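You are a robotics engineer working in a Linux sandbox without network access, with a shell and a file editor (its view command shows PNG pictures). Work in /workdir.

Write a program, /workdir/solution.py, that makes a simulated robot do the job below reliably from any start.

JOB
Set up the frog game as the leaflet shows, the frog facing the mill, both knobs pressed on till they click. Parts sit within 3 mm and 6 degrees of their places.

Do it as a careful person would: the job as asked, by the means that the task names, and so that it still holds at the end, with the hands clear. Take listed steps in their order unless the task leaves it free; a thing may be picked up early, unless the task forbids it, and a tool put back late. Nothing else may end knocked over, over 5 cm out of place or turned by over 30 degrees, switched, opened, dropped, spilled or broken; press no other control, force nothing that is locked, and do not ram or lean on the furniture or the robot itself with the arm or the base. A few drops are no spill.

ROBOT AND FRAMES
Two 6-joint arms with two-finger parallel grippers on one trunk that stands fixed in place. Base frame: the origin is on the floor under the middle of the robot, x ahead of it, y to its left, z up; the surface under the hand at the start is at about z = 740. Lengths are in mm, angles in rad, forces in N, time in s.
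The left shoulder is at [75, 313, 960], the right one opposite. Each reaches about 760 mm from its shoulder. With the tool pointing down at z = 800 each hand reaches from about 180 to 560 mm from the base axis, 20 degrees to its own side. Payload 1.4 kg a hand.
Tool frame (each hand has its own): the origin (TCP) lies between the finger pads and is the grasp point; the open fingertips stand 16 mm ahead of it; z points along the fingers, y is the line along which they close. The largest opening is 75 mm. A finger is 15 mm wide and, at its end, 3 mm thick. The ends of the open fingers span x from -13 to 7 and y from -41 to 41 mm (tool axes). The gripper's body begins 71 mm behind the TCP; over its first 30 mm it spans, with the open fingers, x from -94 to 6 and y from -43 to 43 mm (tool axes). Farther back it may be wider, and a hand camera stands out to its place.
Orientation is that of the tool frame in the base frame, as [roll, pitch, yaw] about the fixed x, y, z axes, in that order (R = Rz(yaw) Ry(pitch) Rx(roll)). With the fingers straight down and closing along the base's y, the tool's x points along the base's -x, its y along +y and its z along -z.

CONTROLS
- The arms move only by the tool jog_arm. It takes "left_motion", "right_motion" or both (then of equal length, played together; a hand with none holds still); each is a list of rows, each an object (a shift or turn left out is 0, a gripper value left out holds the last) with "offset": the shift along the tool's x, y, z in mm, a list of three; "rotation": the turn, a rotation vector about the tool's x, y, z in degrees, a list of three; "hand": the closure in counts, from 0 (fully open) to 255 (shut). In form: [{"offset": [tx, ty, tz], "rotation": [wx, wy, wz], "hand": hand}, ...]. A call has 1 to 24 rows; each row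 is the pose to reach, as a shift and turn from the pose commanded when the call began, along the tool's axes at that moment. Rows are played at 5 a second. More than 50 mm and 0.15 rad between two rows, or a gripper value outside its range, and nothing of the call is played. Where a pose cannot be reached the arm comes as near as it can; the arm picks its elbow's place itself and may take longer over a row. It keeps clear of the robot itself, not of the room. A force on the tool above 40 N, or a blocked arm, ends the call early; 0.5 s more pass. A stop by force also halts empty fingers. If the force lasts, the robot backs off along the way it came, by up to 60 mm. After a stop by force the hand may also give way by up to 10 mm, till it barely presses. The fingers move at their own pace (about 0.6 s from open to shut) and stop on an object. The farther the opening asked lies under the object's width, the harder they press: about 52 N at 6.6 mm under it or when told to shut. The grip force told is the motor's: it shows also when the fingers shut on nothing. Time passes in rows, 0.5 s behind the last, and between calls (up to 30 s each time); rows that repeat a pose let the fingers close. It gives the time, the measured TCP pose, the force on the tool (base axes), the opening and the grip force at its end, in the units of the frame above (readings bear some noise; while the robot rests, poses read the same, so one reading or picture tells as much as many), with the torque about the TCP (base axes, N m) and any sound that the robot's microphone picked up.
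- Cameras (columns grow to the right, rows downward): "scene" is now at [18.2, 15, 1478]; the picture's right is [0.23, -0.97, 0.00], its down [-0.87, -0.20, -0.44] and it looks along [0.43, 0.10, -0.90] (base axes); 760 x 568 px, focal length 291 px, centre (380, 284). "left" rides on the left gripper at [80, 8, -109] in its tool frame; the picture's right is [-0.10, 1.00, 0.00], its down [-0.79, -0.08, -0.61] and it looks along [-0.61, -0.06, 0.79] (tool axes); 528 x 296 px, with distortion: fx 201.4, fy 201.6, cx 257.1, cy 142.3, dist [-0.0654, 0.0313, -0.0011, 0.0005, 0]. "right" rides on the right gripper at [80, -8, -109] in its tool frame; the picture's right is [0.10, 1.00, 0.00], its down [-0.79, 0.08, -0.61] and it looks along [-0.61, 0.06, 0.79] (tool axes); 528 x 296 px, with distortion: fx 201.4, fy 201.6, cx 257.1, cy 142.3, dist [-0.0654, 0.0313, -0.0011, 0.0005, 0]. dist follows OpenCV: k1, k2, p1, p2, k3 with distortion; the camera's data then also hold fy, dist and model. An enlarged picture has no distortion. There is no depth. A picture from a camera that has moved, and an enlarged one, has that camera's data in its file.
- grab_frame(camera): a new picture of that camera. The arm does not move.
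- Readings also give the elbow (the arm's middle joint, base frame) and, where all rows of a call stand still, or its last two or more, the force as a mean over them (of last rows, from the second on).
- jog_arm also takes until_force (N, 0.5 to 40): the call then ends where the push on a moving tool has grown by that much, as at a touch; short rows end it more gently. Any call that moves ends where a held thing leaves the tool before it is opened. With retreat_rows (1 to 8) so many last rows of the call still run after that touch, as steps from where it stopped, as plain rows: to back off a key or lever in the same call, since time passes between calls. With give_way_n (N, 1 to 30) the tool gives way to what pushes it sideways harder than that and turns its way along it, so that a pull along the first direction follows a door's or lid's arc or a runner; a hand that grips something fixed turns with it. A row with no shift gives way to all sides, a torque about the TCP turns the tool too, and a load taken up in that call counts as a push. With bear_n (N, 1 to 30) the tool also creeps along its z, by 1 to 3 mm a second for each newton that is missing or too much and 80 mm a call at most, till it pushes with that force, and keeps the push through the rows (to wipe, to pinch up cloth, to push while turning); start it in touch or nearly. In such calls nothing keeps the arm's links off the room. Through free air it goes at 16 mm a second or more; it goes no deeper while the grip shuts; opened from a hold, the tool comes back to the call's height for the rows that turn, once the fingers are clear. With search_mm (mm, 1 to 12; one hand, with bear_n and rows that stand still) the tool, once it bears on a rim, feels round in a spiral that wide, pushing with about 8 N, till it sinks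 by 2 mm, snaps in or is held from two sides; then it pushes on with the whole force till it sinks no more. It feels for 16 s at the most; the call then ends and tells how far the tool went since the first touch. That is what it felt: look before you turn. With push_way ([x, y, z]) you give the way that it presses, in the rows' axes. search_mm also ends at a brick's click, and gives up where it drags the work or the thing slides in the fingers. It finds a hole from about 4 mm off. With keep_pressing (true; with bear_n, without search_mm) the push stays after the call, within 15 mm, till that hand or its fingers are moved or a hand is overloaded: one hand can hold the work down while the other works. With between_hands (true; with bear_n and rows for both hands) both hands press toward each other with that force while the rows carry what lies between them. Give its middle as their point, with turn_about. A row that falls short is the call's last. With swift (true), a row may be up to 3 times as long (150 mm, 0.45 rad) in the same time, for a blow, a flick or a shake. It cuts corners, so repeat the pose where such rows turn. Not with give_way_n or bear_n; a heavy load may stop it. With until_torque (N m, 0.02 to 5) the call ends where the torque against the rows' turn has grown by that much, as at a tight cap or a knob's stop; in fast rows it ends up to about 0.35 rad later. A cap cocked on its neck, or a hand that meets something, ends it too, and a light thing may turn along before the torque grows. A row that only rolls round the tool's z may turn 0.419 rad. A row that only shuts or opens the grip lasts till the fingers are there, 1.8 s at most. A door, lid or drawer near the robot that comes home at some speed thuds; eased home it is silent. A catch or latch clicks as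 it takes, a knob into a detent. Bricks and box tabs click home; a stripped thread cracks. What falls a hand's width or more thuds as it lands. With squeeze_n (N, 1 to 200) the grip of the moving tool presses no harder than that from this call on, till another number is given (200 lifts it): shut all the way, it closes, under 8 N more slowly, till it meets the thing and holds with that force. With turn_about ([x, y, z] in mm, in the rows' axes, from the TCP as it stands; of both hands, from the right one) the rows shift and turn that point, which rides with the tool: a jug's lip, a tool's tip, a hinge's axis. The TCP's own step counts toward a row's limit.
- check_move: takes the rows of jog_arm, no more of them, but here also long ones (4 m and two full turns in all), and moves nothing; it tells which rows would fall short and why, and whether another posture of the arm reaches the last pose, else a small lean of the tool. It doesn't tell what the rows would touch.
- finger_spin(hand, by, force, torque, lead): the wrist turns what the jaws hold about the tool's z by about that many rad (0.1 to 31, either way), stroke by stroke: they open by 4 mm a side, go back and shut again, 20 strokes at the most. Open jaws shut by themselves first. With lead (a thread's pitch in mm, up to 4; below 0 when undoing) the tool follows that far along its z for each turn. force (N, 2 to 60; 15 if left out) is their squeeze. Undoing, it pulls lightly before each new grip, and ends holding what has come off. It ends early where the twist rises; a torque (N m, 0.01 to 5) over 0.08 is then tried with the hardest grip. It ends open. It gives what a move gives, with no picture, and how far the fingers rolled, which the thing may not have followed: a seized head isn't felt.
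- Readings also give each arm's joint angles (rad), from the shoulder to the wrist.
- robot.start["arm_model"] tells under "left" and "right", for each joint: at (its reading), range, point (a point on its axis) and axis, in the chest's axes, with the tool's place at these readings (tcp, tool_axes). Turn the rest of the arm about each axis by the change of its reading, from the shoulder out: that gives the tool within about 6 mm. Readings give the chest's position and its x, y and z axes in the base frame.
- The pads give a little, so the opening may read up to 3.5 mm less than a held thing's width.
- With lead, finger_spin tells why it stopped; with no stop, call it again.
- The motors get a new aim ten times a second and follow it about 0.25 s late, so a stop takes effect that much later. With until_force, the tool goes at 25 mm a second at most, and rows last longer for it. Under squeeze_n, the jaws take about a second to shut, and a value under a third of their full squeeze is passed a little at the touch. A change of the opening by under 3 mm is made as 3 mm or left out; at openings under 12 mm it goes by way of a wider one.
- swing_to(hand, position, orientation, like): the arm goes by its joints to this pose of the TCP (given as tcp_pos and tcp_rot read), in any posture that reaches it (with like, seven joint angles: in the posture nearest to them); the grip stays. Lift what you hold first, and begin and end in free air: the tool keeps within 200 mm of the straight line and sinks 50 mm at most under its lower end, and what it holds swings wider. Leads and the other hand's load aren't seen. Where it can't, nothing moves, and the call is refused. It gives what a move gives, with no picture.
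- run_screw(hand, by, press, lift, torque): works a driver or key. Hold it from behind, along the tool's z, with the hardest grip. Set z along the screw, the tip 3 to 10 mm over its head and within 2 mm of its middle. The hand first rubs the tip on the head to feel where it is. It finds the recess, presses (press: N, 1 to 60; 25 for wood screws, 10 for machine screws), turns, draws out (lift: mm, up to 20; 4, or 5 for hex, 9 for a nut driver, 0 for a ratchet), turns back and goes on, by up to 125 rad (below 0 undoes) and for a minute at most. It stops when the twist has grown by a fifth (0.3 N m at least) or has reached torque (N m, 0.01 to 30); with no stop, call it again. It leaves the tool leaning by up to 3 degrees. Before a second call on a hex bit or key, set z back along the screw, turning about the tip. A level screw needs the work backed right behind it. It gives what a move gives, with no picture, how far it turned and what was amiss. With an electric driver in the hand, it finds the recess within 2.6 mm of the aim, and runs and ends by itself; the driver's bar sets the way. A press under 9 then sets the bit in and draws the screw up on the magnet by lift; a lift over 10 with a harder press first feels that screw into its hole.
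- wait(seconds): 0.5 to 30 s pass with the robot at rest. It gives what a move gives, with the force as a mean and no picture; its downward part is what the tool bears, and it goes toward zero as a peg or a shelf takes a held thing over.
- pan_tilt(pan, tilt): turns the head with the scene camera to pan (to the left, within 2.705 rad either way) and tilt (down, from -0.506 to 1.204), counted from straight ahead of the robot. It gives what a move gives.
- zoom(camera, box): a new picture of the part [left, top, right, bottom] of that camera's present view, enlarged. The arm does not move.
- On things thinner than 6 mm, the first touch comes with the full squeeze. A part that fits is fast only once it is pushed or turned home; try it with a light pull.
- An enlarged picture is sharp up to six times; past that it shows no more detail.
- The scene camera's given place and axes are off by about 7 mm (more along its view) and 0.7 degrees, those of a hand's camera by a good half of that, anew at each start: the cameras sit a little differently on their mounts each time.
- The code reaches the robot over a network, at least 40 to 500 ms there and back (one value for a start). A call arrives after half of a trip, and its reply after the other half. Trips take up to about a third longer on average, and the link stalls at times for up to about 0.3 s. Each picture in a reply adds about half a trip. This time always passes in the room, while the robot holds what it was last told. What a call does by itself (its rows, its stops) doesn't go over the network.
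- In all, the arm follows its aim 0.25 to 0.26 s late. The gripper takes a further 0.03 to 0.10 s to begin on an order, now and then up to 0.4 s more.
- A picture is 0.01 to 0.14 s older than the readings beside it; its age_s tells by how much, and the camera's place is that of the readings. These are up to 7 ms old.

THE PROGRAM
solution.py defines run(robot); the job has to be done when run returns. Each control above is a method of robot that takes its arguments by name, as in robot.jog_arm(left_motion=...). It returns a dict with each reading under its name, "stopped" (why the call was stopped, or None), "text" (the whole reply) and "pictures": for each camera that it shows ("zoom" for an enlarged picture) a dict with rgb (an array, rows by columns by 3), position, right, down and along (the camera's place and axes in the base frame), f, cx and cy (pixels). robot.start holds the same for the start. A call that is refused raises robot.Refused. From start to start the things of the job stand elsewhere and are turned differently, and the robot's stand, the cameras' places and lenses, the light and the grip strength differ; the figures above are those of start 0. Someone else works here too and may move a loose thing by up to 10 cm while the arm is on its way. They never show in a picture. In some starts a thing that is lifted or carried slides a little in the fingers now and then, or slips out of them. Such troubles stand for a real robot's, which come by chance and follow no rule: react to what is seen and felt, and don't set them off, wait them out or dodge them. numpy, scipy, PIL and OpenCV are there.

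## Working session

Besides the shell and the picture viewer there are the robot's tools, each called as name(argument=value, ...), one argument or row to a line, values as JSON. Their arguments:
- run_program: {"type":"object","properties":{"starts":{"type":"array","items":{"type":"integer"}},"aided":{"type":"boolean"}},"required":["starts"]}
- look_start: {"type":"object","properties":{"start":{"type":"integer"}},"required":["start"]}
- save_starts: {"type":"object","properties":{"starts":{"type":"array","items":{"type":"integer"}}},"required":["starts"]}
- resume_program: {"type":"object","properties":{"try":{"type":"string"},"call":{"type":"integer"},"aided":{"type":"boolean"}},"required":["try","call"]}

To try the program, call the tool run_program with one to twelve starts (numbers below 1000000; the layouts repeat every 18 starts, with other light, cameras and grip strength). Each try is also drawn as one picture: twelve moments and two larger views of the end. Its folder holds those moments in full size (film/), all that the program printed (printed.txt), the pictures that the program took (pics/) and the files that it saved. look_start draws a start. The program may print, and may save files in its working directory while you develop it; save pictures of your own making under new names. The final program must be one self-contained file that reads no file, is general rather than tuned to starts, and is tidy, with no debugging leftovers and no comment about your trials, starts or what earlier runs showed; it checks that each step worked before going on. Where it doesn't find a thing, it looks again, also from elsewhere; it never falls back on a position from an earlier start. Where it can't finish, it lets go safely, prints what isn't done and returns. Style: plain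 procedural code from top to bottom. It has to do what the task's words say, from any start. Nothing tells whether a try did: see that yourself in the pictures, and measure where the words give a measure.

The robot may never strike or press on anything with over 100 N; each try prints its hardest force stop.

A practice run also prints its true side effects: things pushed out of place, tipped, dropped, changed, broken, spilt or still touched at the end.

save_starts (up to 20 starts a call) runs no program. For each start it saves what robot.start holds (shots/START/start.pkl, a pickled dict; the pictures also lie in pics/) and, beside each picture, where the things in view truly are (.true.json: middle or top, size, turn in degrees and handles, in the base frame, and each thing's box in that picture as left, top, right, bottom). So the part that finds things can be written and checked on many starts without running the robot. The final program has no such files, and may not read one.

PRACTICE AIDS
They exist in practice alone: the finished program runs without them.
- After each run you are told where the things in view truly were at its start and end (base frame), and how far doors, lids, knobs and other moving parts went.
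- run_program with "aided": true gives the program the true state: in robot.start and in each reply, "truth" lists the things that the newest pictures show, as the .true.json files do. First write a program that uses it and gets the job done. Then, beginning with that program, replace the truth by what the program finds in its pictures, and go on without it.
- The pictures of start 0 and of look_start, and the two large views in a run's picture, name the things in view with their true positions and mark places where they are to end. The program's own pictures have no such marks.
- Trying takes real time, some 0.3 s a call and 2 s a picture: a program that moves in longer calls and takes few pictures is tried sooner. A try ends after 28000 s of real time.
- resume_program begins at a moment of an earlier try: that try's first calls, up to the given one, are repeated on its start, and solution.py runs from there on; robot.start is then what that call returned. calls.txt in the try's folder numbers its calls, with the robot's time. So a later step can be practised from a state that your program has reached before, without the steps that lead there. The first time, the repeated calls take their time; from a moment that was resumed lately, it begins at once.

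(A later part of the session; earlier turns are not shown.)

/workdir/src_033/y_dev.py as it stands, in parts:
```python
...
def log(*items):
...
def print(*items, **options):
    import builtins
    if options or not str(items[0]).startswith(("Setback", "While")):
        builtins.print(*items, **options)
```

View /workdir/runs/024_start12/film.png

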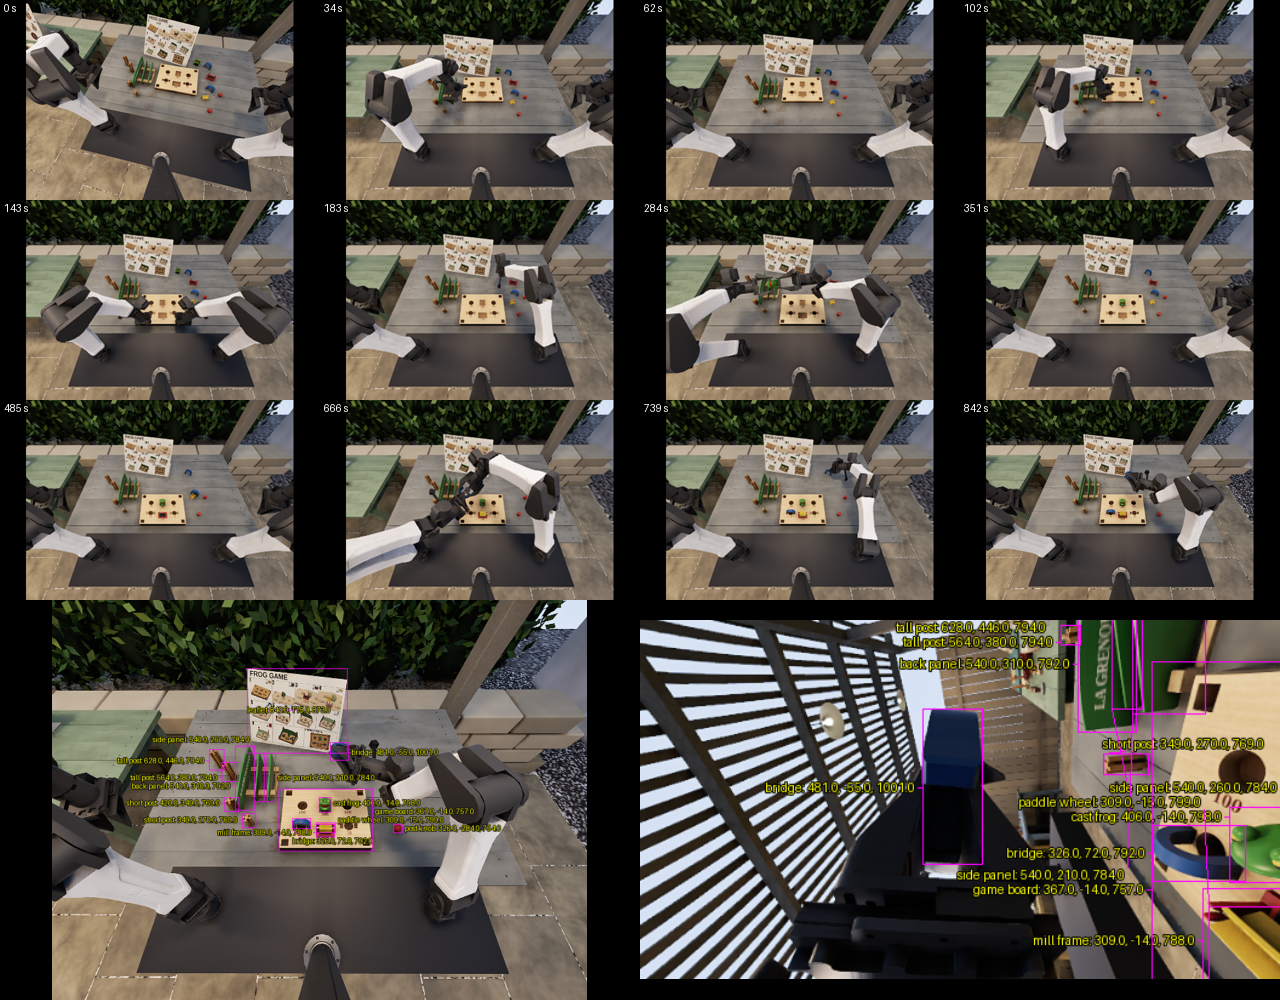

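```bash
cd /workdir; cat src/h_board.py; for s in 74 75 76 80 82 83; do echo == $s; tail -32 runs/033_start$s/log.txt | grep -iv "jog\|grab" | cut -c1-170 | tail -9; done
```

```text
# ---------------------------------------------------------------- getting ready, and sliding the board

WORK_X = 375.0  # with the board's middle here, the arms reach its back posts
# Poses from which the left hand's camera looks at the board to learn the arm's errors: (x, y, z) from the board, yaw, lean.
LOOKS = [((-200, 175, 150), -2.0, 0.4), ((-140, 255, 170), -1.9, -0.4), ((-270, 45, 100), -1.5, -0.2), ((-200, 45, 110), 0.5, -0.3),
         ((-120, 95, 100), 0.4, 0.9), ((30, 35, 110), -0.3, 0.7), ((50, 245, 170), -1.0, 0.8)]


def get_ready(robot):
    pictures = robot.start["pictures"]
    WORLD.update({"robot": robot, "scene error": np.eye(4), "gains": {name: grey_gains(view_of(pictures[name])) for name in pictures}})
    take_readings(robot.start)
    for hand, arm in ARMS.items():
        view = view_of(pictures[hand])
        arm["mount"] = {"pose": inverse(arm["read"]) @ view["pose"], "f": 0.97 * view["f"], "centre": view["centre"], "size": view["size"]}
        set_errors(hand, ERROR_MEAN)
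        hold_still(hand)
    PARTS[:] = [{"name": name, "kind": kind, "pose": None, "place": None, "unsure": False, "chosen": False, "put off": 0,
                 "clicked": False, "tried": []} for name, kind in KINDS.items() for _ in kind["places"]]


def survey():
    """Finds the board, which also puts the scene camera's pose right, and the parts."""
    for hand in SIDES:
        park(hand)
    for pan, tilt in ((0.0, 1.03), (0.15, 0.92), (-0.15, 1.12)):
        WORLD["robot"].pan_tilt(pan=pan, tilt=tilt)
        WORLD["overview"] = dict(view_of(WORLD["robot"].grab_frame(camera="scene")["pictures"]["scene"]), camera="scene")
        seen = find_board(scene_view(None))
        if seen is not None:
            WORLD["board"] = WORLD["home"] = pose((seen[0, 3], seen[1, 3], TABLE + BOARD_HEIGHT), rot_z(heading(seen)))
            WORLD["scene error"] = WORLD["board"] @ inverse(seen)
            WORLD["overview"]["pose"] = WORLD["scene error"] @ WORLD["overview"]["pose"]
            find_leaflet()
            find_parts(scene_view(None))
            return
    raise Setback("the board is not to be seen")


def learn_arm(hand):
    """Shows the board to the hand's camera from several sides, to learn how the arm's readings err."""
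    side = SIDES[hand]
    for offset, yaw, lean in LOOKS:
        tool = upright_tool(WORLD["board"][:3, 3] + np.multiply(offset, (1, side, 1)), side * yaw, lean)
        if reach(hand, tool)[1] > 5:
            travel(hand, tool, WIDEST)
            sight_board(hand)
    park(hand)


def slide_board(goal, grips):
    """Slides the board to the goal in strokes; grips holds the tools' poses in the board's frame.

    The wrists are soft, so each arm is told the force it has to bring, which grows while the board lags.
    The board sticks when it is nudged, so all strokes are long ones.
    """
    way = unit(goal[:3, 3] - WORLD["board"][:3, 3])
    forces = dict.fromkeys(SIDES, 5.0)
    for _ in range(12):
        before = WORLD["board"]
        twist = twist_between(before, goal)
        left = twist[:3] @ way
        if left < 5:
            break
        boards = [motion(twist * share, before[:3, 3]) @ before for share in np.linspace(0, 1 / np.ceil(left / 50), 4)]
        aims = {hand: paced(hand, [pushing(hand, board @ grips[hand], forces[hand] * way) for board in boards], 6) for hand in SIDES}
        count = max(map(len, aims.values()))
        play({hand: [rows[(k + 1) * len(rows) // count - 1 if k else 0] for k in range(count)] for hand, rows in aims.items()})
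        gone = np.mean([(tool_at(hand) - before @ grips[hand])[:3, 3] @ way for hand in SIDES])
        move_board(shifted(before, gone * way))
        follow_board(3)
        for hand in SIDES:
            place = (WORLD["board"] @ grips[hand])[:3, 3]
            log("slide", hand, forces[hand], ARMS[hand]["force"], twist_between(WORLD["board"] @ grips[hand], tool_at(hand)) * [1, 1, 1, 57, 57, 57])
            miss = place - tool_at(hand)[:3, 3]
            if np.linalg.norm(miss) > 20:
                raise Setback("the %s hand slipped off the board" % hand)
            if abs(miss[2]) > 4:
                ARMS[hand]["sag"] = ARMS[hand]["sag"] + np.linalg.solve(joint_rates(hand, ARMS[hand]["joints"]), np.r_[miss * Z, ORIGIN])
            forces[hand] += np.clip(0.2 * ((boards[-1] @ grips[hand])[:3, 3] - place) @ way, -3, 3)
    play({hand: paced(hand, [pushing(hand, WORLD["board"] @ grips[hand])], 6) for hand in SIDES})


def reach_for_board(grips, opening, back):
    """Brings both hands down to their grips on the board, this much short of them."""
    for hand in SIDES:
        travel(hand, shifted(WORLD["board"] @ grips[hand], back + 55 * Z), opening)
        sight_board(hand)
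    follow_board()
    for hand in SIDES:
        tool = shifted(WORLD["board"] @ grips[hand], back)
        move(hand, [shifted(tool, 28 * Z)])
        settle(hand, shifted(tool, 28 * Z))
        move(hand, [shifted(tool, 16 * Z)], 8)
        settle(hand, shifted(tool, 16 * Z))
        move(hand, [tool], 6)


def leave_board(back):
    tools = {hand: shifted(tool_at(hand), back) for hand in SIDES}
    play({hand: paced(hand, straight(hand, [tool, shifted(tool, 60 * Z)]), 10) for hand, tool in tools.items()})
    for hand in SIDES:
        park(hand)


def pull_board():
    """Draws the board toward the robot by the front walls of its two front post sockets."""
    grips = {hand: upright_tool((3.7 - BOARD_HALF[0], side * (POST_Y + 4), 0), -side * np.pi / 2, 0.3) @ pose((-2, 0, -6.5))
             for hand, side in SIDES.items()}
    reach_for_board(grips, 22, 0 * X)
    for hand in SIDES:
        set_fingers(hand, 0)
        log("pinch", ARMS[hand]["opening"])
    try:
        if not all(3 < arm["opening"] < 11 for arm in ARMS.values()):
            raise Setback("the fingers missed the board's wall")
        slide_board(shifted(WORLD["home"], (WORK_X - WORLD["home"][0, 3]) * X), grips)
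    finally:
        for hand in SIDES:
            set_fingers(hand, 22)
        leave_board(0 * X)


def board_is_home():
    return np.linalg.norm((WORLD["board"] - WORLD["home"])[:3, 3]) < 20


def push_board():
    """Pushes the board back to where it lay, with shut fingers on its front face."""
    grips = {hand: pose((-BOARD_HALF[0] - 2.5, side * 135, -22), rot_y(-0.22)) @ upright_tool((0, 0, 0), -side * np.pi / 2, 0.15)
             @ pose((-2, 0, -16)) for hand, side in SIDES.items()}
    reach_for_board(grips, 0, -7 * X)
    try:
        slide_board(WORLD["home"], grips)
    finally:
        leave_board(-10 * X)
== 74
817 follow board [505.2  -4.9 774. ] -1.29 0.74
817 slide left 4.51 [-6.2  1.  -0.9] [ 1.   1.3  1.1 -0.2 -0.2  1. ]
817 slide right 5.30 [-7.8 -0.4  0.6] [ 3.1  0.1  0.  -0.2 -0.2 -0.9]
819 follow board [552.   -4.1 774. ] -0.55 0.64
819 slide left 4.65 [-8.2  1.8 -0.2] [ 0.8  1.4  1.4 -0.1 -0.6  0.4]
819 slide right 5.65 [-9.6 -1.   1.6] [ 2.9  1.3  1.8 -0.2 -0.9 -1.4]
823 CHECKPOINT 1358.50 2545.56 116.75
824 follow board [551.9  -4.1 774. ] -0.51 0.96
825 END () 1358.50
== 75
960 follow board [502.7  -8.  774. ] 0.21 0.75
960 slide left 5.26 [-6.5  0.3  0.5] [ 2.7 -1.1  5.1  0.  -1.   0.2]
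960 slide right 5.07 [-7.7 -1.7  1.6] [ 2.1  0.1  2.3 -0.2 -0.6 -0.3]
962 follow board [544.7  -8.5 774. ] -0.01 0.67
962 slide left 5.23 [-8.2  0.7  0.2] [ 3.2 -0.5 -1.1  0.1 -0.5  0.7]
962 slide right 5.00 [-9.9 -0.9  0.4] [ 2.1 -0.3  2.   0.  -0.4 -0.6]
966 CHECKPOINT 1623.60 3089.88 255.38
967 follow board [544.7  -8.5 774. ] -0.09 0.94
968 END () 1623.60
== 76
859 follow board [511.1 -19.7 774. ] -0.51 0.72
859 slide left 4.75 [-6.8  1.5 -0.2] [ 2.3  0.5  0.7 -0.2 -0.3  0.7]
859 slide right 4.94 [-7.2 -0.9  1.1] [ 2.6  0.6  3.2  0.3 -0.6 -0.6]
861 follow board [554.1 -19.6 774. ] -0.36 0.63
861 slide left 4.63 [-8.1  1.8  0.6] [ 1.9  1.   0.1 -0.5  0.1  0.7]
861 slide right 5.09 [-10.   -1.3  -0.6] [ 3.2  0.6  3.   0.1  0.  -0.3]
865 CHECKPOINT 1229.30 2407.39 109.96
866 follow board [554.1 -19.6 774. ] -0.32 0.94
867 END () 1229.30
== 80
839 follow board [510.6 -22.  774. ] -0.30 0.71
839 slide left 5.24 [-8.2  1.5 -0.3] [ 2.4 -0.2  1.4 -0.1 -0.8  0.7]
839 slide right 4.71 [-7.9 -0.5  0.3] [ 2.2  0.8  1.4 -0.1 -0.  -0.7]
841 follow board [557.3 -21.9 774. ] -1.02 0.69
841 slide left 5.58 [-5.8  0.6 -0.8] [ 1.9 -1.   2.2  0.2 -0.9  1.1]
841 slide right 4.92 [-9.2 -0.4  1.1] [ 1.7  0.7  1.2  0.1 -0.2 -0.1]
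845 CHECKPOINT 1030.00 2161.04 124.58
846 follow board [557.2 -22.  774. ] -1.03 0.96
847 END () 1030.00
== 82
814 follow board [503.3 -26.  774. ] -0.66 0.70
814 slide left 4.87 [-7.9  1.3  0. ] [ 1.3  0.7  0.5 -0.2 -0.4  0.8]
814 slide right 5.24 [-6.9 -1.2  0.8] [ 3.2  0.5  2.6  0.4 -0.7 -0.7]
816 follow board [550.9 -25.8 774. ] -0.45 0.69
816 slide left 5.04 [-6.6 -0.9  1.2] [ 1.4  0.8  2.  -0.2 -0.9  0.8]
816 slide right 5.48 [-9.5 -0.5  1.1] [ 2.9  0.9  3.1  0.2 -1.4 -0.7]
820 CHECKPOINT 991.70 2086.65 117.60
821 follow board [550.9 -25.7 774. ] -0.39 0.95
822 END () 991.70
== 83
854 follow board [510.6 -17.8 774. ] -0.69 0.68
854 slide left 5.25 [-7.8  0.9  1. ] [ 1.5  0.7  1.  -0.  -1.1  1. ]
854 slide right 5.54 [-9.2 -0.8  1.3] [ 2.1  0.6  2.2 -0.1 -0.9 -0.5]
856 follow board [554.6 -18.  774. ] -0.48 0.63
856 slide left 4.76 [-6.1  1.2  0.2] [ 1.2  1.6  1.3 -0.4 -0.6  0.6]
856 slide right 5.18 [-6.5 -1.  -0.3] [ 1.8  0.6  0.7  0.  -0.3 -0.6]
860 CHECKPOINT 1354.10 2606.42 146.73
861 follow board [554.5 -18.  774. ] -0.51 0.96
862 END () 1354.10
```

```bash
cd /workdir; ls runs/033_start74 | head -20 | tr '\n' ' '; grep -n "follow board\|STEP p\|slide\|found board\|board" runs/033_start76/log.txt | head -24 | cut -c1-150; grep -n "def pushing" -A14 src/*.py | cut -c1-170
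```

```text
calls.txt film film.png fit_025_left_sight.jpg fit_027_left_sight.jpg fit_029_left_sight.jpg fit_031_left_sight.jpg fit_033_left_sight.jpg fit_035_left_sight.jpg fit_037_left_sight.jpg fit_040_right_sight.jpg fit_042_right_sight.jpg fit_044_right_sight.jpg fit_046_right_sight.jpg fit_048_right_sight.jpg fit_050_right_sight.jpg fit_052_right_sight.jpg fit_058_left_sight.jpg fit_061_right_sight.jpg fit_096_scene_frog.jpg 2:8 board [556.6 -18.8 769.2] [-0.4 -0.3 -0.1] 0.91
51:54 follow board [556.6 -18.8 774. ] -0.08 0.88
52:55 STEP pull 1
55:62 follow board [556.6 -18.8 774. ] -0.08 0.88
62:75 follow board [514.9 -18.4 774. ] -0.12 0.81
63:75 slide left 5.00 [8.8 1.1 4.4] [-4.3 -0.1  0.6  0.1 -0.1  0.8]
64:75 slide right 5.00 [ 8.5 -0.4  2.7] [-4.  -2.1  0.1 -0.3  0.1 -0. ]
65:77 follow board [472.8 -18.2 774. ] -0.21 0.78
66:77 slide left 5.78 [9.7 1.  5. ] [-4.6 -0.4  0.6 -0.4  0.1  0.6]
67:77 slide right 5.73 [ 9.3 -0.7  4.2] [-4.5 -1.5 -0.3  0.4  0.1  0. ]
68:79 follow board [428.6 -17.4 774. ] -0.12 0.82
69:79 slide left 6.73 [11.1  1.7  6.6] [-5.3 -0.1 -0.2  0.2  0.2  0.6]
70:79 slide right 6.58 [10.9 -2.8  6.8] [-4.9 -2.9 -0.7 -0.2  0.2 -0.2]
71:81 follow board [404.2 -16.2 774. ] 0.18 0.84
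72:81 slide left 7.67 [9.4 0.  5.4] [-4.8 -0.   0.1 -0.2  0.4  0.5]
73:81 slide right 7.53 [ 9.4 -1.4  5.5] [-5.9 -3.6 -1.4 -0.2  0.6 -0.1]
74:83 follow board [375.9 -18.4 774. ] -0.39 0.85
75:83 slide left 8.01 [10.7  1.   6.5] [-6.6  1.  -0.9  0.2  0.8  0.5]
76:83 slide right 8.16 [10.3 -1.5  5.4] [-4.3 -3.  -0.7 -0.1  1.   0. ]
78:90 follow board [375.8 -18.5 774. ] -0.39 0.92
107:132 follow board [375.8 -18.5 774. ] -0.39 0.93
112:137 follow board [375.8 -18.5 774. ] -0.39 0.92
141:172 follow board [375.8 -18.4 774. ] -0.39 0.94
146:177 follow board [375.8 -18.5 774. ] -0.39 0.94
src/e_arm.py:51:def pushing(hand, tool, force=(0, 0, 0), point=None):
src/e_arm.py-52-    """The joint aims with which the tool rests at a true pose while it pushes with a force at a point (or the TCP)."""
src/e_arm.py-53-    joints, force = joints_at(hand, tool), np.asarray(force, float)
src/e_arm.py-54-    wrench = np.r_[force, np.cross(np.zeros(3) if point is None else point - tool[:3, 3], force)]
src/e_arm.py-55-    return joints + ARMS[hand]["sag"] + joint_rates(hand, joints).T @ wrench / 1000 / STIFFNESS
src/e_arm.py-56-
src/e_arm.py-57-
src/e_arm.py-58-def hold_still(hand):
src/e_arm.py-59-    """Names the arm's aim outright, since rows only count from the last aim."""
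src/e_arm.py-60-    arm = ARMS[hand]
src/e_arm.py-61-    arm.update({"aim": arm["joints"], "motor aim": arm["read"], "lead": joints_for(hand, arm["read"])[0][0] - arm["pan"]})
src/e_arm.py-62-    try:
src/e_arm.py-63-        take_readings(WORLD["robot"].swing_to(hand=hand, position=arm["read"][:3, 3].tolist(),
src/e_arm.py-64-                                              orientation=Rotation.from_matrix(arm["read"][:3, :3]).as_euler("xyz").tolist()))
src/e_arm.py-65-    except WORLD["robot"].Refused as refusal:
```

```bash
cd /workdir; cat > dev/b1.py <<'E'
import sys,re,glob,numpy as np
rows=[]
for run in sys.argv[1:]:
  for d in sorted(glob.glob(f'/workdir/runs/{run}_start*')):
    L=open(d+'/log.txt').read().split('\n')
    fb=lambda l:[float(x) for x in re.findall(r'-?\d+\.\d*',l.split('board')[1])]
    home=fb(next(l for l in L if 'follow board' in l))
    i=max(k for k,l in enumerate(L) if 'STEP push' in l)
    seq=[];last=None;F=[]
    for l in L[i:]:
        if 'follow board' in l: cur=fb(l)
        if 'slide left' in l: seq.append(cur); F.append(float(l.split()[3]))
        elif 'slide right' in l: F[-1]=(F[-1]+float(l.split()[3]))/2
        elif 'follow board' in l and not seq: start=cur
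    # start = last follow before first slide
    pre=[fb(l) for l in L[i:next(k for k in range(i,len(L)) if 'slide left' in L[k])] if 'follow board' in l]
    p=pre[-2] if len(pre)>1 else pre[-1]; out=''; r=[]
    for c,f in zip(seq,F):
        left=home[0]-p[0]; n=np.ceil(left/50); goal=p[0]+left/n
        gy=p[1]+(home[1]-p[1])/n
        out+=' | F%.1f dx%5.1f dy%5.1f'%(f,c[0]-goal,c[1]-gy); r.append((f,c[0]-goal,c[1]-gy,c[3]-home[3])); p=c
    print(d[-11:],out,'yaw %.2f'%(p[3]-home[3])); rows.append(r)
R=np.array([r for r in rows if len(r)==4]); print(len(R)); print('F',R[:,:,0].mean(0).round(2),R[:,:,0].std(0).round(2)); print('dx',R[:,:,1].mean(0).round(2),R[:,:,1].std(0).round(2)); print('dy',R[:,:,2].mean(0).round(2),R[:,:,2].std(0).round(2))
for c in (2,3,4,5):
    need=R[:,:,0]-R[:,:,1]/c
    print(c,need.mean(0).round(2),need.std(0).round(2),'pred last from prev',(c*(need[:,3]-need[:,2])).std().round(2),'from mean',(c*(need[:,3]-need[:,1:3].mean(1))).std().round(2),'mean3',(c*(need[:,3]-need[:,:3].mean(1))).std().round(2),'const',(c*need[:,3]).std().round(2))
E
python dev/b1.py 028 030 033 | tail -22
```

```text
030_start70  | F3.0 dx -9.2 dy -0.9 | F4.8 dx  0.8 dy -1.6 | F4.7 dx  0.4 dy -0.9 | F4.6 dx -0.9 dy -1.2 yaw -0.13
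030_start71  | F3.0 dx-14.0 dy -0.5 | F5.8 dx  3.8 dy -0.1 | F5.0 dx -0.8 dy -0.1 | F5.2 dx  0.0 dy -0.3 yaw -0.29
033_start72  | F5.0 dx  2.2 dy  0.4 | F4.5 dx -1.2 dy -0.0 | F4.8 dx -1.1 dy -0.1 | F5.0 dx  0.2 dy -0.3 yaw -0.23
033_start73  | F5.0 dx  2.6 dy -0.1 | F4.5 dx -5.1 dy -0.2 | F5.5 dx  4.0 dy  0.4 | F4.7 dx -0.9 dy  0.4 yaw 0.22
033_start74  | F5.0 dx  0.7 dy -0.6 | F4.9 dx -0.3 dy -0.7 | F4.9 dx -1.1 dy -0.5 | F5.2 dx  2.7 dy -0.3 yaw 0.16
033_start75  | F5.0 dx  0.9 dy  0.5 | F4.8 dx -1.7 dy  0.5 | F5.2 dx  0.3 dy  0.6 | F5.1 dx -1.1 dy  1.0 yaw -0.14
033_start76  | F5.0 dx  3.9 dy -0.8 | F4.2 dx -3.1 dy -0.4 | F4.8 dx -0.0 dy -0.5 | F4.9 dx -2.5 dy -0.8 yaw -0.28
033_start77  | F5.0 dx  1.6 dy  0.2 | F4.7 dx -2.1 dy -0.3 | F5.1 dx  1.4 dy  0.0 | F4.8 dx -1.4 dy -0.1 yaw -0.01
033_start78  | F5.0 dx -1.6 dy  0.4 | F5.3 dx  2.7 dy -0.1 | F4.8 dx -1.8 dy  0.2 | F5.1 dx  0.5 dy  0.4 yaw 0.11
033_start79  | F5.0 dx  2.0 dy -0.5 | F4.6 dx -1.4 dy -0.4 | F4.9 dx -1.6 dy -0.6 | F5.2 dx  2.0 dy -1.0 yaw -0.07
033_start80  | F5.0 dx -0.2 dy -0.1 | F5.0 dx  0.3 dy  0.1 | F5.0 dx -1.4 dy -0.5 | F5.2 dx -0.1 dy -0.5 yaw -0.36
033_start81  | F5.0 dx  1.4 dy -0.5 | F4.7 dx -1.1 dy -0.0 | F4.9 dx  1.1 dy -0.3 | F4.7 dx -1.2 dy -0.3 yaw -0.16
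033_start82  | F5.0 dx  0.5 dy -0.9 | F4.9 dx -0.7 dy -0.4 | F5.1 dx -1.0 dy -0.9 | F5.3 dx  2.3 dy -1.4 yaw -0.05
033_start83  | F5.0 dx -0.9 dy -1.0 | F5.2 dx -1.0 dy -0.8 | F5.4 dx  2.1 dy -0.8 | F5.0 dx  0.1 dy -1.9 yaw -0.12
31
F [3.77 5.2  4.98 4.98] [0.97 0.47 0.24 0.19]
dx [-7.2   1.1  -0.   -0.22] [6.83 2.61 1.49 1.38]
dy [-0.25 -0.12 -0.17 -0.23] [0.61 0.49 0.49 0.78]
2 [7.38 4.65 4.98 5.1 ] [2.49 0.91 0.58 0.61] pred last from prev 1.93 from mean 1.56 mean3 1.7 const 1.21
3 [6.18 4.84 4.98 5.06] [1.36 0.5  0.35 0.39] pred last from prev 1.72 from mean 1.42 mean3 1.55 const 1.17
4 [5.58 4.93 4.98 5.04] [0.81 0.32 0.24 0.29] pred last from prev 1.53 from mean 1.31 mean3 1.43 const 1.15
5 [5.22 4.98 4.98 5.03] [0.49 0.24 0.19 0.23] pred last from prev 1.38 from mean 1.26 mean3 1.35 const 1.16
```

```bash
cd /workdir; cat dev/final.py; python dev/final.py dev/final_try.py; sed -n 1,345p dev/final_try.py
```

```text
"""builds the clean solution from src/ (to the path given)"""
import ast, glob, re, sys, builtins
text = "".join(open(f).read() for f in sorted(glob.glob('/workdir/src/[a-z]_*.py')) if 'y_dev' not in f)
tree = ast.parse(text)
def is_dev(node):
    if isinstance(node, ast.Expr) and isinstance(node.value, ast.Call) and isinstance(node.value.func, ast.Name):
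        return node.value.func.id in ("log", "keep_picture", "record", "checkpoint")
    if isinstance(node, ast.Assign):
        target = ast.unparse(node.targets[0])
        return target.startswith("DEV[") or target in ("kept", "given")
    if isinstance(node, (ast.If, ast.For)):
        return all(map(is_dev, node.body + node.orelse))
    return False
drop = set()
for node in ast.walk(tree):
    if isinstance(node, ast.stmt) and is_dev(node):
        drop |= set(range(node.lineno, node.end_lineno + 1))
text = "".join(line for k, line in enumerate(text.splitlines(True), 1) if k not in drop)
text = text.replace("def main(robot):", "def run(robot):")
text = text.replace('except WORLD["robot"].Refused as refusal:\n        pass', 'except WORLD["robot"].Refused:\n        pass')
tree = ast.parse(text)
open(sys.argv[1], "w").write(text)
# a small lint: unknown names, unused names, long lines
top = set(dir(builtins))
for node in tree.body:
    if isinstance(node, (ast.FunctionDef, ast.ClassDef)): top.add(node.name)
    elif isinstance(node, (ast.Import, ast.ImportFrom)): top |= {a.asname or a.name for a in node.names}
    else: top |= {n.id for n in ast.walk(node) if isinstance(n, ast.Name) and isinstance(n.ctx, ast.Store)}
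loads = {n.id for n in ast.walk(tree) if isinstance(n, ast.Name) and isinstance(n.ctx, ast.Load)}
print("unused globals:", sorted(top - set(dir(builtins)) - loads - {"run"}))
for node in tree.body:
    if isinstance(node, ast.FunctionDef):
        names = [n for n in ast.walk(node) if isinstance(n, ast.Name)]
        stores = {n.id for n in names if not isinstance(n.ctx, ast.Load)} | {a.arg for a in ast.walk(node) if isinstance(a, ast.arg)}
        stores |= {n.name for n in ast.walk(node) if isinstance(n, (ast.FunctionDef, ast.ExceptHandler)) and n.name and n is not node}
        used = {n.id for n in names if isinstance(n.ctx, ast.Load)}
        if used - stores - top: print("UNKNOWN in", node.name, used - stores - top)
        if stores - used - {"_"}: print("unused in", node.name, stores - used - {"_"})
print("lines", text.count("\n"), "longest", max(map(len, text.splitlines())), "over 140:", sum(len(l) > 140 for l in text.splitlines()))
unused globals: []
unused in watch {'cost'}
lines 2551 longest 150 over 140: 17
import functools
import itertools

import cv2
import numpy as np
from scipy.spatial import ConvexHull
from scipy.spatial.transform import Rotation

# ---------------------------------------------------------------- poses (4 x 4, mm)

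X, Y, Z = np.eye(3)
ORIGIN = np.zeros(3)


def pose(position=(0, 0, 0), rotation=None):
    result = np.eye(4)
    result[:3, 3] = position
    if rotation is not None:
        result[:3, :3] = rotation
    return result


def turn(vector):
    return cv2.Rodrigues(np.array(vector, float))[0]


HALF_TURN = np.diag([-1.0, -1.0, 1.0, 1.0])


def turn_vector(rotation):
    return Rotation.from_matrix(rotation[:3, :3]).as_rotvec()


def rot_x(angle):
    return turn((angle, 0, 0))


def rot_y(angle):
    return turn((0, angle, 0))


def rot_z(angle):
    return turn((0, 0, angle))


def rotation_onto(start, end):
    return Rotation.align_vectors([end], [start])[0].as_matrix()


def inverse(frame):
    return pose(-frame[:3, :3].T @ frame[:3, 3], frame[:3, :3].T)


def apply(frame, points):
    return np.asarray(points, float) @ frame[:3, :3].T + frame[:3, 3]


def motion(twist, pivot):
    """The rigid motion that turns by twist[3:] about the pivot and shifts by twist[:3]."""
    rotation = turn(twist[3:])
    return pose(pivot + np.asarray(twist[:3]) - rotation @ pivot, rotation)


def shifted(frame, shift):
    return pose(shift) @ frame


def unit(vector):
    return vector / (np.linalg.norm(vector, axis=-1, keepdims=True) + 1e-12)


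def heading(frame):
    return np.arctan2(frame[1, 0], frame[0, 0])


# ---------------------------------------------------------------- solids: unions of convex pieces

def box(xs, ys, zs):
    return np.array([(x, y, z) for x in xs for y in ys for z in zs], float)


def prism(outline, axis, ends):
    """A convex outline drawn out along the axis (0, 1 or 2)."""
    return np.vstack([np.insert(np.array(outline, float), axis, end, axis=1) for end in ends])


def lathe(profile, axis=2, sides=24):
    """A convex body of revolution from (radius, height) pairs."""
    angles = (np.arange(sides) + 0.5) * 2 * np.pi / sides
    ring = np.c_[np.cos(angles), np.sin(angles)]
    return np.vstack([prism(ring * radius, axis, [height]) for radius, height in profile])


def ellipsoid(centre, radii, pitch=0.0, sides=14):
    latitudes = np.linspace(-1.35, 1.35, sides // 2)
    ball = lathe(np.c_[np.cos(latitudes), np.sin(latitudes)], sides=sides) * (1 + 3 / sides ** 2)
    return apply(pose(centre, rot_y(pitch)), ball * radii)


def mirrored(piece, axis=1):
    return [piece, piece * np.where(np.arange(3) == axis, -1, 1)]


def face_planes(hull):
    _, first = np.unique(np.round(hull.equations * [50, 50, 50, 5]) + 0.0, axis=0, return_index=True)
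    return hull.equations[first]


def depth_in(shape, points):
    """How far each point lies inside the solid; below zero, about how far outside."""
    planes = shape["planes"]
    outside = np.maximum.reduceat(points @ planes[:, :3].T + planes[:, 3], shape["starts"], axis=1)
    return -outside.min(axis=1)


def solid(pieces, spacing=2.0, colour="dark", smooth=False):
    """Planes for hiding and touching, edge samples for fitting, and skin samples for colour and clearance."""
    hulls = [ConvexHull(piece) for piece in pieces]
    planes = [face_planes(hull) for hull in hulls]
    corners = np.vstack([hull.points[hull.vertices] for hull in hulls])
    shape = {"planes": np.vstack(planes), "starts": np.cumsum([0] + [len(p) for p in planes[:-1]]),
             "pieces": [hull.points[hull.vertices] for hull in hulls], "corners": corners,
             "middle": (corners.min(0) + corners.max(0)) / 2, "colour": colour, "smooth": smooth}
    shape["half"] = np.ptp(corners, axis=0) / 2
    shape["radius"] = np.linalg.norm(corners - shape["middle"], axis=1).max()
    edges, skin = [], []
    dice = np.random.default_rng(0)
    for hull in hulls:
        for i, (triangle, neighbours) in enumerate(zip(hull.simplices, hull.neighbors)):
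            normal, ends = hull.equations[i, :3], hull.points[triangle]
            area = np.linalg.norm(np.cross(ends[1] - ends[0], ends[2] - ends[0])) / 2
            for weights in dice.dirichlet([1, 1, 1], int(area / (2.5 * spacing) ** 2 + dice.random())):
                skin.append(np.r_[weights @ ends, normal])
            for k, j in enumerate(neighbours):
                other = hull.equations[j, :3]
                if j > i and normal @ other < 0.9995:
                    a, b = np.delete(ends, k, axis=0)
                    count = max(1, int(round(np.linalg.norm(b - a) / spacing)))
                    edges += [np.r_[a + (b - a) * (n + 0.5) / count, unit(b - a), normal, other] for n in range(count)]
    edges, skin = np.array(edges), np.array(skin)
    point, one, two = edges[:, :3], edges[:, 6:9], edges[:, 9:]
    facing = np.sum(one * two, axis=1, keepdims=True)
    seam = np.zeros(len(edges), bool)
    for a, b in ((one, two), (two, one)):
        seam |= depth_in(shape, point + 0.2 * a + 0.1 * unit(facing * a - b)) > 0
    shape["edges"] = edges[~seam]
    shape["skin"] = skin[depth_in(shape, skin[:, :3] + 0.2 * skin[:, 3:]) < 0]
    return shape


def hidden(points, eye, bodies, shrink=0.12):
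    """Which points the bodies, a list of (shape, pose), hide from the eye."""
    result = np.zeros(len(points), bool)
    rays = points - eye
    lengths = np.sum(rays * rays, axis=1)
    for shape, frame in bodies:
        middle = apply(frame, shape["middle"]) - eye
        nearest = np.clip(rays @ middle / lengths, 0, 1)[:, None] * rays
        near = np.flatnonzero(~result & (np.linalg.norm(nearest - middle, axis=1) < shape["radius"] + 3))
        if len(near):
            planes = shape["planes"]
            room = -(planes[:, :3] @ apply(inverse(frame), eye) + planes[:, 3] + shrink)
            rate = rays[near] @ frame[:3, :3] @ planes[:, :3].T
            rate[np.abs(rate) < 1e-9] = 1e-9
            crossing = room / rate
            enter = np.maximum.reduceat(np.where(rate < 0, crossing, 0), shape["starts"], axis=1)
            leave = np.minimum.reduceat(np.where(rate > 0, crossing, 1), shape["starts"], axis=1)
            result[near] = (np.maximum(enter, 0) < np.minimum(leave, 1)).any(axis=1)
    return result


# ---------------------------------------------------------------- the game's parts

TABLE = 740.0
BOARD_HEIGHT = 34.0
BOARD_HALF = (122.0, 162.0)
POST_X, POST_Y, FROG_X, MILL_X, HOLE_X, HOLE_Y = 102.0, 142.0, 44.0, -58.0, -40.0, 86.0
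TALL, SHORT, POST_DEPTH, KNOB_HEIGHT = 98.0, 58.0, 16.0, 29.0
SLOTS, SLOT_FLOOR = (-50.0, 0.0, 50.0), 5.0  # of the rack that the panels stand in


def board_shape():
    """The board, its origin in the middle of its top, x toward its back. Its edges are the rims of that top."""
    shape = solid([box((-BOARD_HALF[0], BOARD_HALF[0]), (-BOARD_HALF[1], BOARD_HALF[1]), (-BOARD_HEIGHT, 0))], 6)
    square = np.array([(1, 1), (-1, 1), (-1, -1), (1, -1)])
    angles = np.arange(24) * np.pi / 12
    rims = [(square * BOARD_HALF)[::-1], square * (26.7, 22.7) + (FROG_X, 0), square * (22.7, 32.7) + (MILL_X, 0)]
    rims += [square * 12.6 + corner * (POST_X, POST_Y) for corner in square]
    rims += [square * (9.7, 6.7) + (HOLE_X, y + leg) for y in (-HOLE_Y, HOLE_Y) for leg in (-26, 26)]
    rims += [np.c_[np.cos(angles), np.sin(angles)] * radius + (x, y)
             for x, radius in ((45, 19.2), (HOLE_X, 17.2)) for y in (-HOLE_Y, HOLE_Y)]
    edges = []
    for rim in rims:
        for a, b in zip(rim, np.roll(rim, -1, axis=0)):
            length, along = np.linalg.norm(b - a), unit(b - a)
            count = max(1, int(length / (6 if length > 100 else 2.5)))
            edges += [np.r_[a + (b - a) * (n + 0.5) / count, 0, along, 0, Z, -along[1], along[0], 0] for n in range(count)]
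    shape.update(edges=np.array(edges), colour="pale", holes={"pieces": [prism(rim, 2, [0]) for rim in rims[1:]]})
    return shape


def resting_poses(shapes, twins, weight_at):
    """The poses in which a part can rest on the level z = 0, the upright one first."""
    hull = ConvexHull(np.vstack([shape["corners"] for shape in shapes]))
    rests = [pose((0, 0, -hull.min_bound[2]))]
    for plane in face_planes(hull):
        if not any(rest[2, :3] @ twin[:3, :3] @ plane[:3] < -0.95 for rest in rests for twin in twins):
            rest = pose((0, 0, -plane[3]), rotation_onto(plane[:3], -Z))
            corners, weight = apply(rest, hull.points), apply(rest, weight_at)
            stand = ConvexHull(corners[corners[:, 2] < 0.5, :2], qhull_options="QJ").equations
            if (stand[:, :2] @ weight[:2] + stand[:, 2]).max() < -0.1 * weight[2]:
                rests.append(rest)
    return rests


def grounded(kind, frame):
    """A part's pose shifted so that it touches the level z = 0, its origin over that of the level."""
    return shifted(frame, -np.r_[frame[:2, 3], apply(frame, kind["hull"]["corners"])[:, 2].min()])


def stances_of(kind, rests):
    """These poses of a part, turned to all headings that look different."""
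    stances = []
    for rest in rests:
        turned = np.array([pose(rotation=rot_z(angle)) @ rest for angle in np.radians(np.arange(-180, 180, 15))])
        alike = np.abs(turned[:, None, None] @ np.array(kind["twins"]) - turned[:, None]).max(axis=(3, 4)).min(axis=2) < 0.01
        stances += list(turned[~np.tril(alike, -1).any(axis=1)])
    return stances


@functools.cache
def stances(name, manner):
    """The poses in which a part may be met: "upright", "lying", or "leaning" on something at any tilt that leaves it low."""
    kind = KINDS[name]
    rests = [shifted(kind["rests"][0], SLOT_FLOOR * Z * ("panel" in name))] if manner == "upright" else kind["rests"][1:]
    if manner == "leaning":
        rests, heights, angles = [], np.linspace(-0.995, 0.995, 160), 2.39996 * np.arange(160)
        for up in np.c_[np.sqrt(1 - heights ** 2) * np.cos(angles), np.sqrt(1 - heights ** 2) * np.sin(angles), heights]:
            rest = grounded(kind, pose(rotation=rotation_onto(up, Z)))
            if apply(rest, kind["hull"]["middle"])[2] < 65 and all(old[2, :3] @ twin[:3, :3] @ up < 0.98 for old in rests for twin in kind["twins"]):
                rests.append(rest)
    return stances_of(kind, rests)


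def kind_of(shapes, places, grips, turns=1, foot=None, hull=None, twins=None, ups=()):
    """A kind of part.

    places: where its origin belongs, in the board's frame. grips: (point, closing line, width, dislike).
    turns or twins: the turns that leave it unchanged. foot: half the size of all that goes into the board,
    and the size of one leg of it. ups: directions that point up in further poses in which it rests.
    """
    twins = twins or [pose(rotation=rot_z(2 * np.pi * k / turns)) for k in range(turns)]
    hull = hull or shapes[0]
    rests = resting_poses(shapes, twins, hull["skin"][:, :3].mean(axis=0))
    for tilt in (pose(rotation=rotation_onto(up, Z)) for up in ups):
        rests.append(shifted(tilt, -min(apply(tilt, shape["corners"])[:, 2].min() for shape in shapes) * Z))
    return {"shapes": shapes, "hull": hull, "colour": shapes[0]["colour"], "twins": twins, "foot": foot, "rests": rests,
            "places": [pose(place) for place in places], "grips": grips, "points": np.vstack([hull["edges"][:, :3], hull["skin"][:, :3]])}


def frog_kind():
    ring = lathe([(3.7, 0)], sides=8)
    hip, knee, ankle = ring + (-10.3, 14.3, 32), ring + (-15.4, 17.9, 21), ring + (-17.5, 16.9, 11)
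    trunk = [ellipsoid((2.8, 0, 27.4), (24.7, 19.8, 16.7), 0.37, 16), ellipsoid((-11.9, 0, 53), (14.7, 18.9, 6.5), 0.54, 16),
             ellipsoid((-17.7, 0, 35.4), (17.6, 19.2, 4.7), 0.06, 16)]
    pairs = [ellipsoid((-8.2, 11.1, 58.5), (5.5, 5.5, 5.5), sides=10), ellipsoid((13.7, 16.5, 18.5), (13.2, 6.4, 9.2), sides=12),
             ellipsoid((-20.9, 16.2, 12.7), (5.9, 5.6, 2.7), sides=10), np.vstack([hip, knee]), np.vstack([knee, ankle])]
    base = box((-26, 26), (-22, 22), (0, 11))
    shapes = [solid(trunk + [piece for pair in pairs for piece in mirrored(pair)], 2, "green", True), solid([base], 1.5),
              solid([ellipsoid((-15.9, 0, 43.6), (11, 15.4, 8.3), sides=12)], 2, "red", True)]
    outline = [(26, 11), (26, 34), (-6, 65), (-25, 62), (-35, 35), (-26, 11)]
    grips = [((0, 0, 31), Y, 39, 0), ((-8, 0, 38), Y, 39, 0.6), ((-12, 0, 50), Y, 38, 3), ((0, 0, 6), X, 52, 5),
             ((12, 0, 6), Y, 44, 4), ((-12, 0, 6), Y, 44, 4), ((-4.5, 0, 34), X, 61, 6), ((-7, 0, 32), Z, 64, 7)]
    return kind_of(shapes, [(FROG_X, 0, -9)], grips, foot=((26, 22), (52, 44)), hull=solid([base, prism(outline, 1, (-20, 20))], 3),
                   ups=[(x, side * y, z) for x, y, z in ((-0.62, 0.3, -0.72), (-0.78, 0.19, -0.6)) for side in (1, -1)])


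def mill_kind():
    stem = prism([(-10.9, 12), (10.9, 12), (9.5, 31), (-9.5, 31)], 1, (24, 30))
    prong = prism([(3.7, 31), (9.5, 31), (8.4, 46), (6.1, 46), (3.7, 41.6)], 1, (24, 30))
    pieces = [box((-22, 22), (-32, 32), (0, 12))] + mirrored(stem) + [p for half in mirrored(prong, 0) for p in mirrored(half)]
    shapes = [solid(pieces, 1.5, "red"), solid([box((-15, 15), (-21, 21), (12, 12.2))], 1.5)]
    grips = [((0, 0, 28), Y, 60, 0), ((0, 0, 36), Y, 60, 0.4), ((0, 27, 30), Y, 6, 1.5), ((0, 27, 32), X, 19, 2.5),
             ((0, 0, 13), X, 44, 2)]
    return kind_of(shapes, [(MILL_X, 0, -9)], grips, 2, ((22, 32), (44, 64)))


def wheel_kind():
    plates = [box((-17.2, 17.2), (-21, 21), (-1.7, 1.7)) @ rot_y(angle) for angle in (np.pi / 4, -np.pi / 4)]
    axle = lathe([(2.5, -33), (2.5, 33)], 1, 12)
    twins = [pose(rotation=rot_z(flip) @ rot_y(k * np.pi / 2)) for flip in (0, np.pi) for k in range(4)]
    grips = [((0, 0, 6), X, 27, 0), ((0, 0, 8), Y, 42, 3)]
    return kind_of([solid(plates, 1.5, "yellow"), solid([axle], 1.5, "dark", True)], [(MILL_X, 0, 24.5)], grips, twins=twins,
                   hull=solid([box((-13.4, 13.4), (-21, 21), (-13.4, 13.4)), axle], 2))


def bridge_kind():
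    angles = np.linspace(0, np.pi, 17)
    arch = [prism([(r * np.cos(a), 22 + r * np.sin(a)) for r in (20, 32) for a in ends], 0, (-9, 9))
            for ends in zip(angles, angles[1:])]
    grips = [((0, 0, 47), X, 18, 0), ((0, 15, 43), X, 18, 0.4), ((0, 0, 24), Y, 64, 2), ((0, 26, 21), Y, 12, 3),
             ((0, 0, 31), Y, 64, 5), ((0, 0, 48), Z, 12, 4), ((0, 18.4, 40.4), unit(Y + Z), 12, 4)]
    return kind_of([solid(arch + mirrored(box((-9, 9), (20, 32), (0, 22))), 2, "blue")],
                   [(HOLE_X, y, -9) for y in (HOLE_Y, -HOLE_Y)], grips, 2, ((9, 32), (18, 12)))


def post_kind(height, x):
    bar = np.vstack([box((3.5, 12), (3.5, 12), (0, height - 2.2)), box((4.9, 12), (4.9, 12), [height])])
    core = box((-6.1, 6.1), (-6.1, 6.1), (0, height))
    pegs = [lathe([(4, height), (4, height + 9.5), (3.2, height + 11)], sides=16)] if x > 0 else []
    shapes = [solid([core] + [p for half in mirrored(bar, 0) for p in mirrored(half)], 2, "brown")]
    shapes += [solid([peg], 1, "pale", True) for peg in pegs]
    grips = [((0, 0, z), Y, 24, abs(z - 42) / 60) for z in np.arange(height - 8, 29, -12.0)] + [((0, 0, height / 4), Y, 24, 2)]
    grips += [((0, 0, height / 2), Z, height, 4)] * (x < 0)
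    return kind_of(shapes, [(x, y, -POST_DEPTH) for y in (-POST_Y, POST_Y)], grips, 4, ((12, 12), (24, 24)),
                   solid([box((-12, 12), (-12, 12), (0, height))] + pegs, 3))


def back_panel_kind():
    top = [(y, 94 - 16 * (y / 135) ** 2) for y in np.linspace(-135, 135, 13)]
    grips = [((0, y, z), X, 6, (y / 70) ** 2 + (75 - z) / 30) for y in (-105, -80, -55, -30, 0, 30, 55, 80, 105) for z in (72, 58)]
    return kind_of([solid([prism([(-135, 0), (135, 0)] + top, 0, (-3, 3))], 3, "green")], [(POST_X, 0, 0)], grips)


def side_panel_kind():
    outline = [(-95, 0), (95, 0), (95, 78), (77, 78), (-95, 38)]
    grips = [((x, 0, 46 + 0.23 * x), Y, 6, ((x - 10) / 60) ** 2) for x in (-60, -40, -20, 0, 20, 40)]
    grips += [((x, y, 30 + 0.116 * x), Z - 0.116 * X, 60 + 0.23 * x, 6) for x in (-70, -45, -20) for y in (-3.7, 3.7)]
    return kind_of([solid([prism(outline, 1, (-3, 3))], 3, "green")], [(0, y, 0) for y in (-POST_Y, POST_Y)], grips)


def knob_kind():
    pieces = [lathe([(12, 0), (12, 12)]), lathe([(12, 12), (13.5, 18.7), (9.3, 26.5), (5, 28.5), (1, 29)])]
    grips = [((0, 0, 18), Y, 27, 0), ((0, 0, 24), Y, 27, 2), ((0, 0, 14.5), Z, 29, 4), ((0, 0, 5), Y, 24, 5)]
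    return kind_of([solid(pieces, 1.5, "red", True)], [(POST_X, y, TALL - POST_DEPTH) for y in (POST_Y, -POST_Y)], grips, 24,
                   hull=solid([lathe([(12, 0), (13.6, 19), (8, 29)], sides=12)], 3))


BOARD = board_shape()
RACK = solid([box((x - 12, x + 12), ends, (0, 27)) for x in (-60, 60) for ends in ((-78, -54), (-46, -4), (4, 46), (54, 78))]
             + [box((-48, 48), (y - 6, y + 6), (0, SLOT_FLOOR)) for y in (-68, 68)], 4)
KINDS = {"frog": frog_kind(), "mill": mill_kind(), "wheel": wheel_kind(), "bridge": bridge_kind(),
         "tall post": post_kind(TALL, POST_X), "short post": post_kind(SHORT, -POST_X),
         "back panel": back_panel_kind(), "side panel": side_panel_kind(), "knob": knob_kind()}
# ---------------------------------------------------------------- pictures and fitting
```

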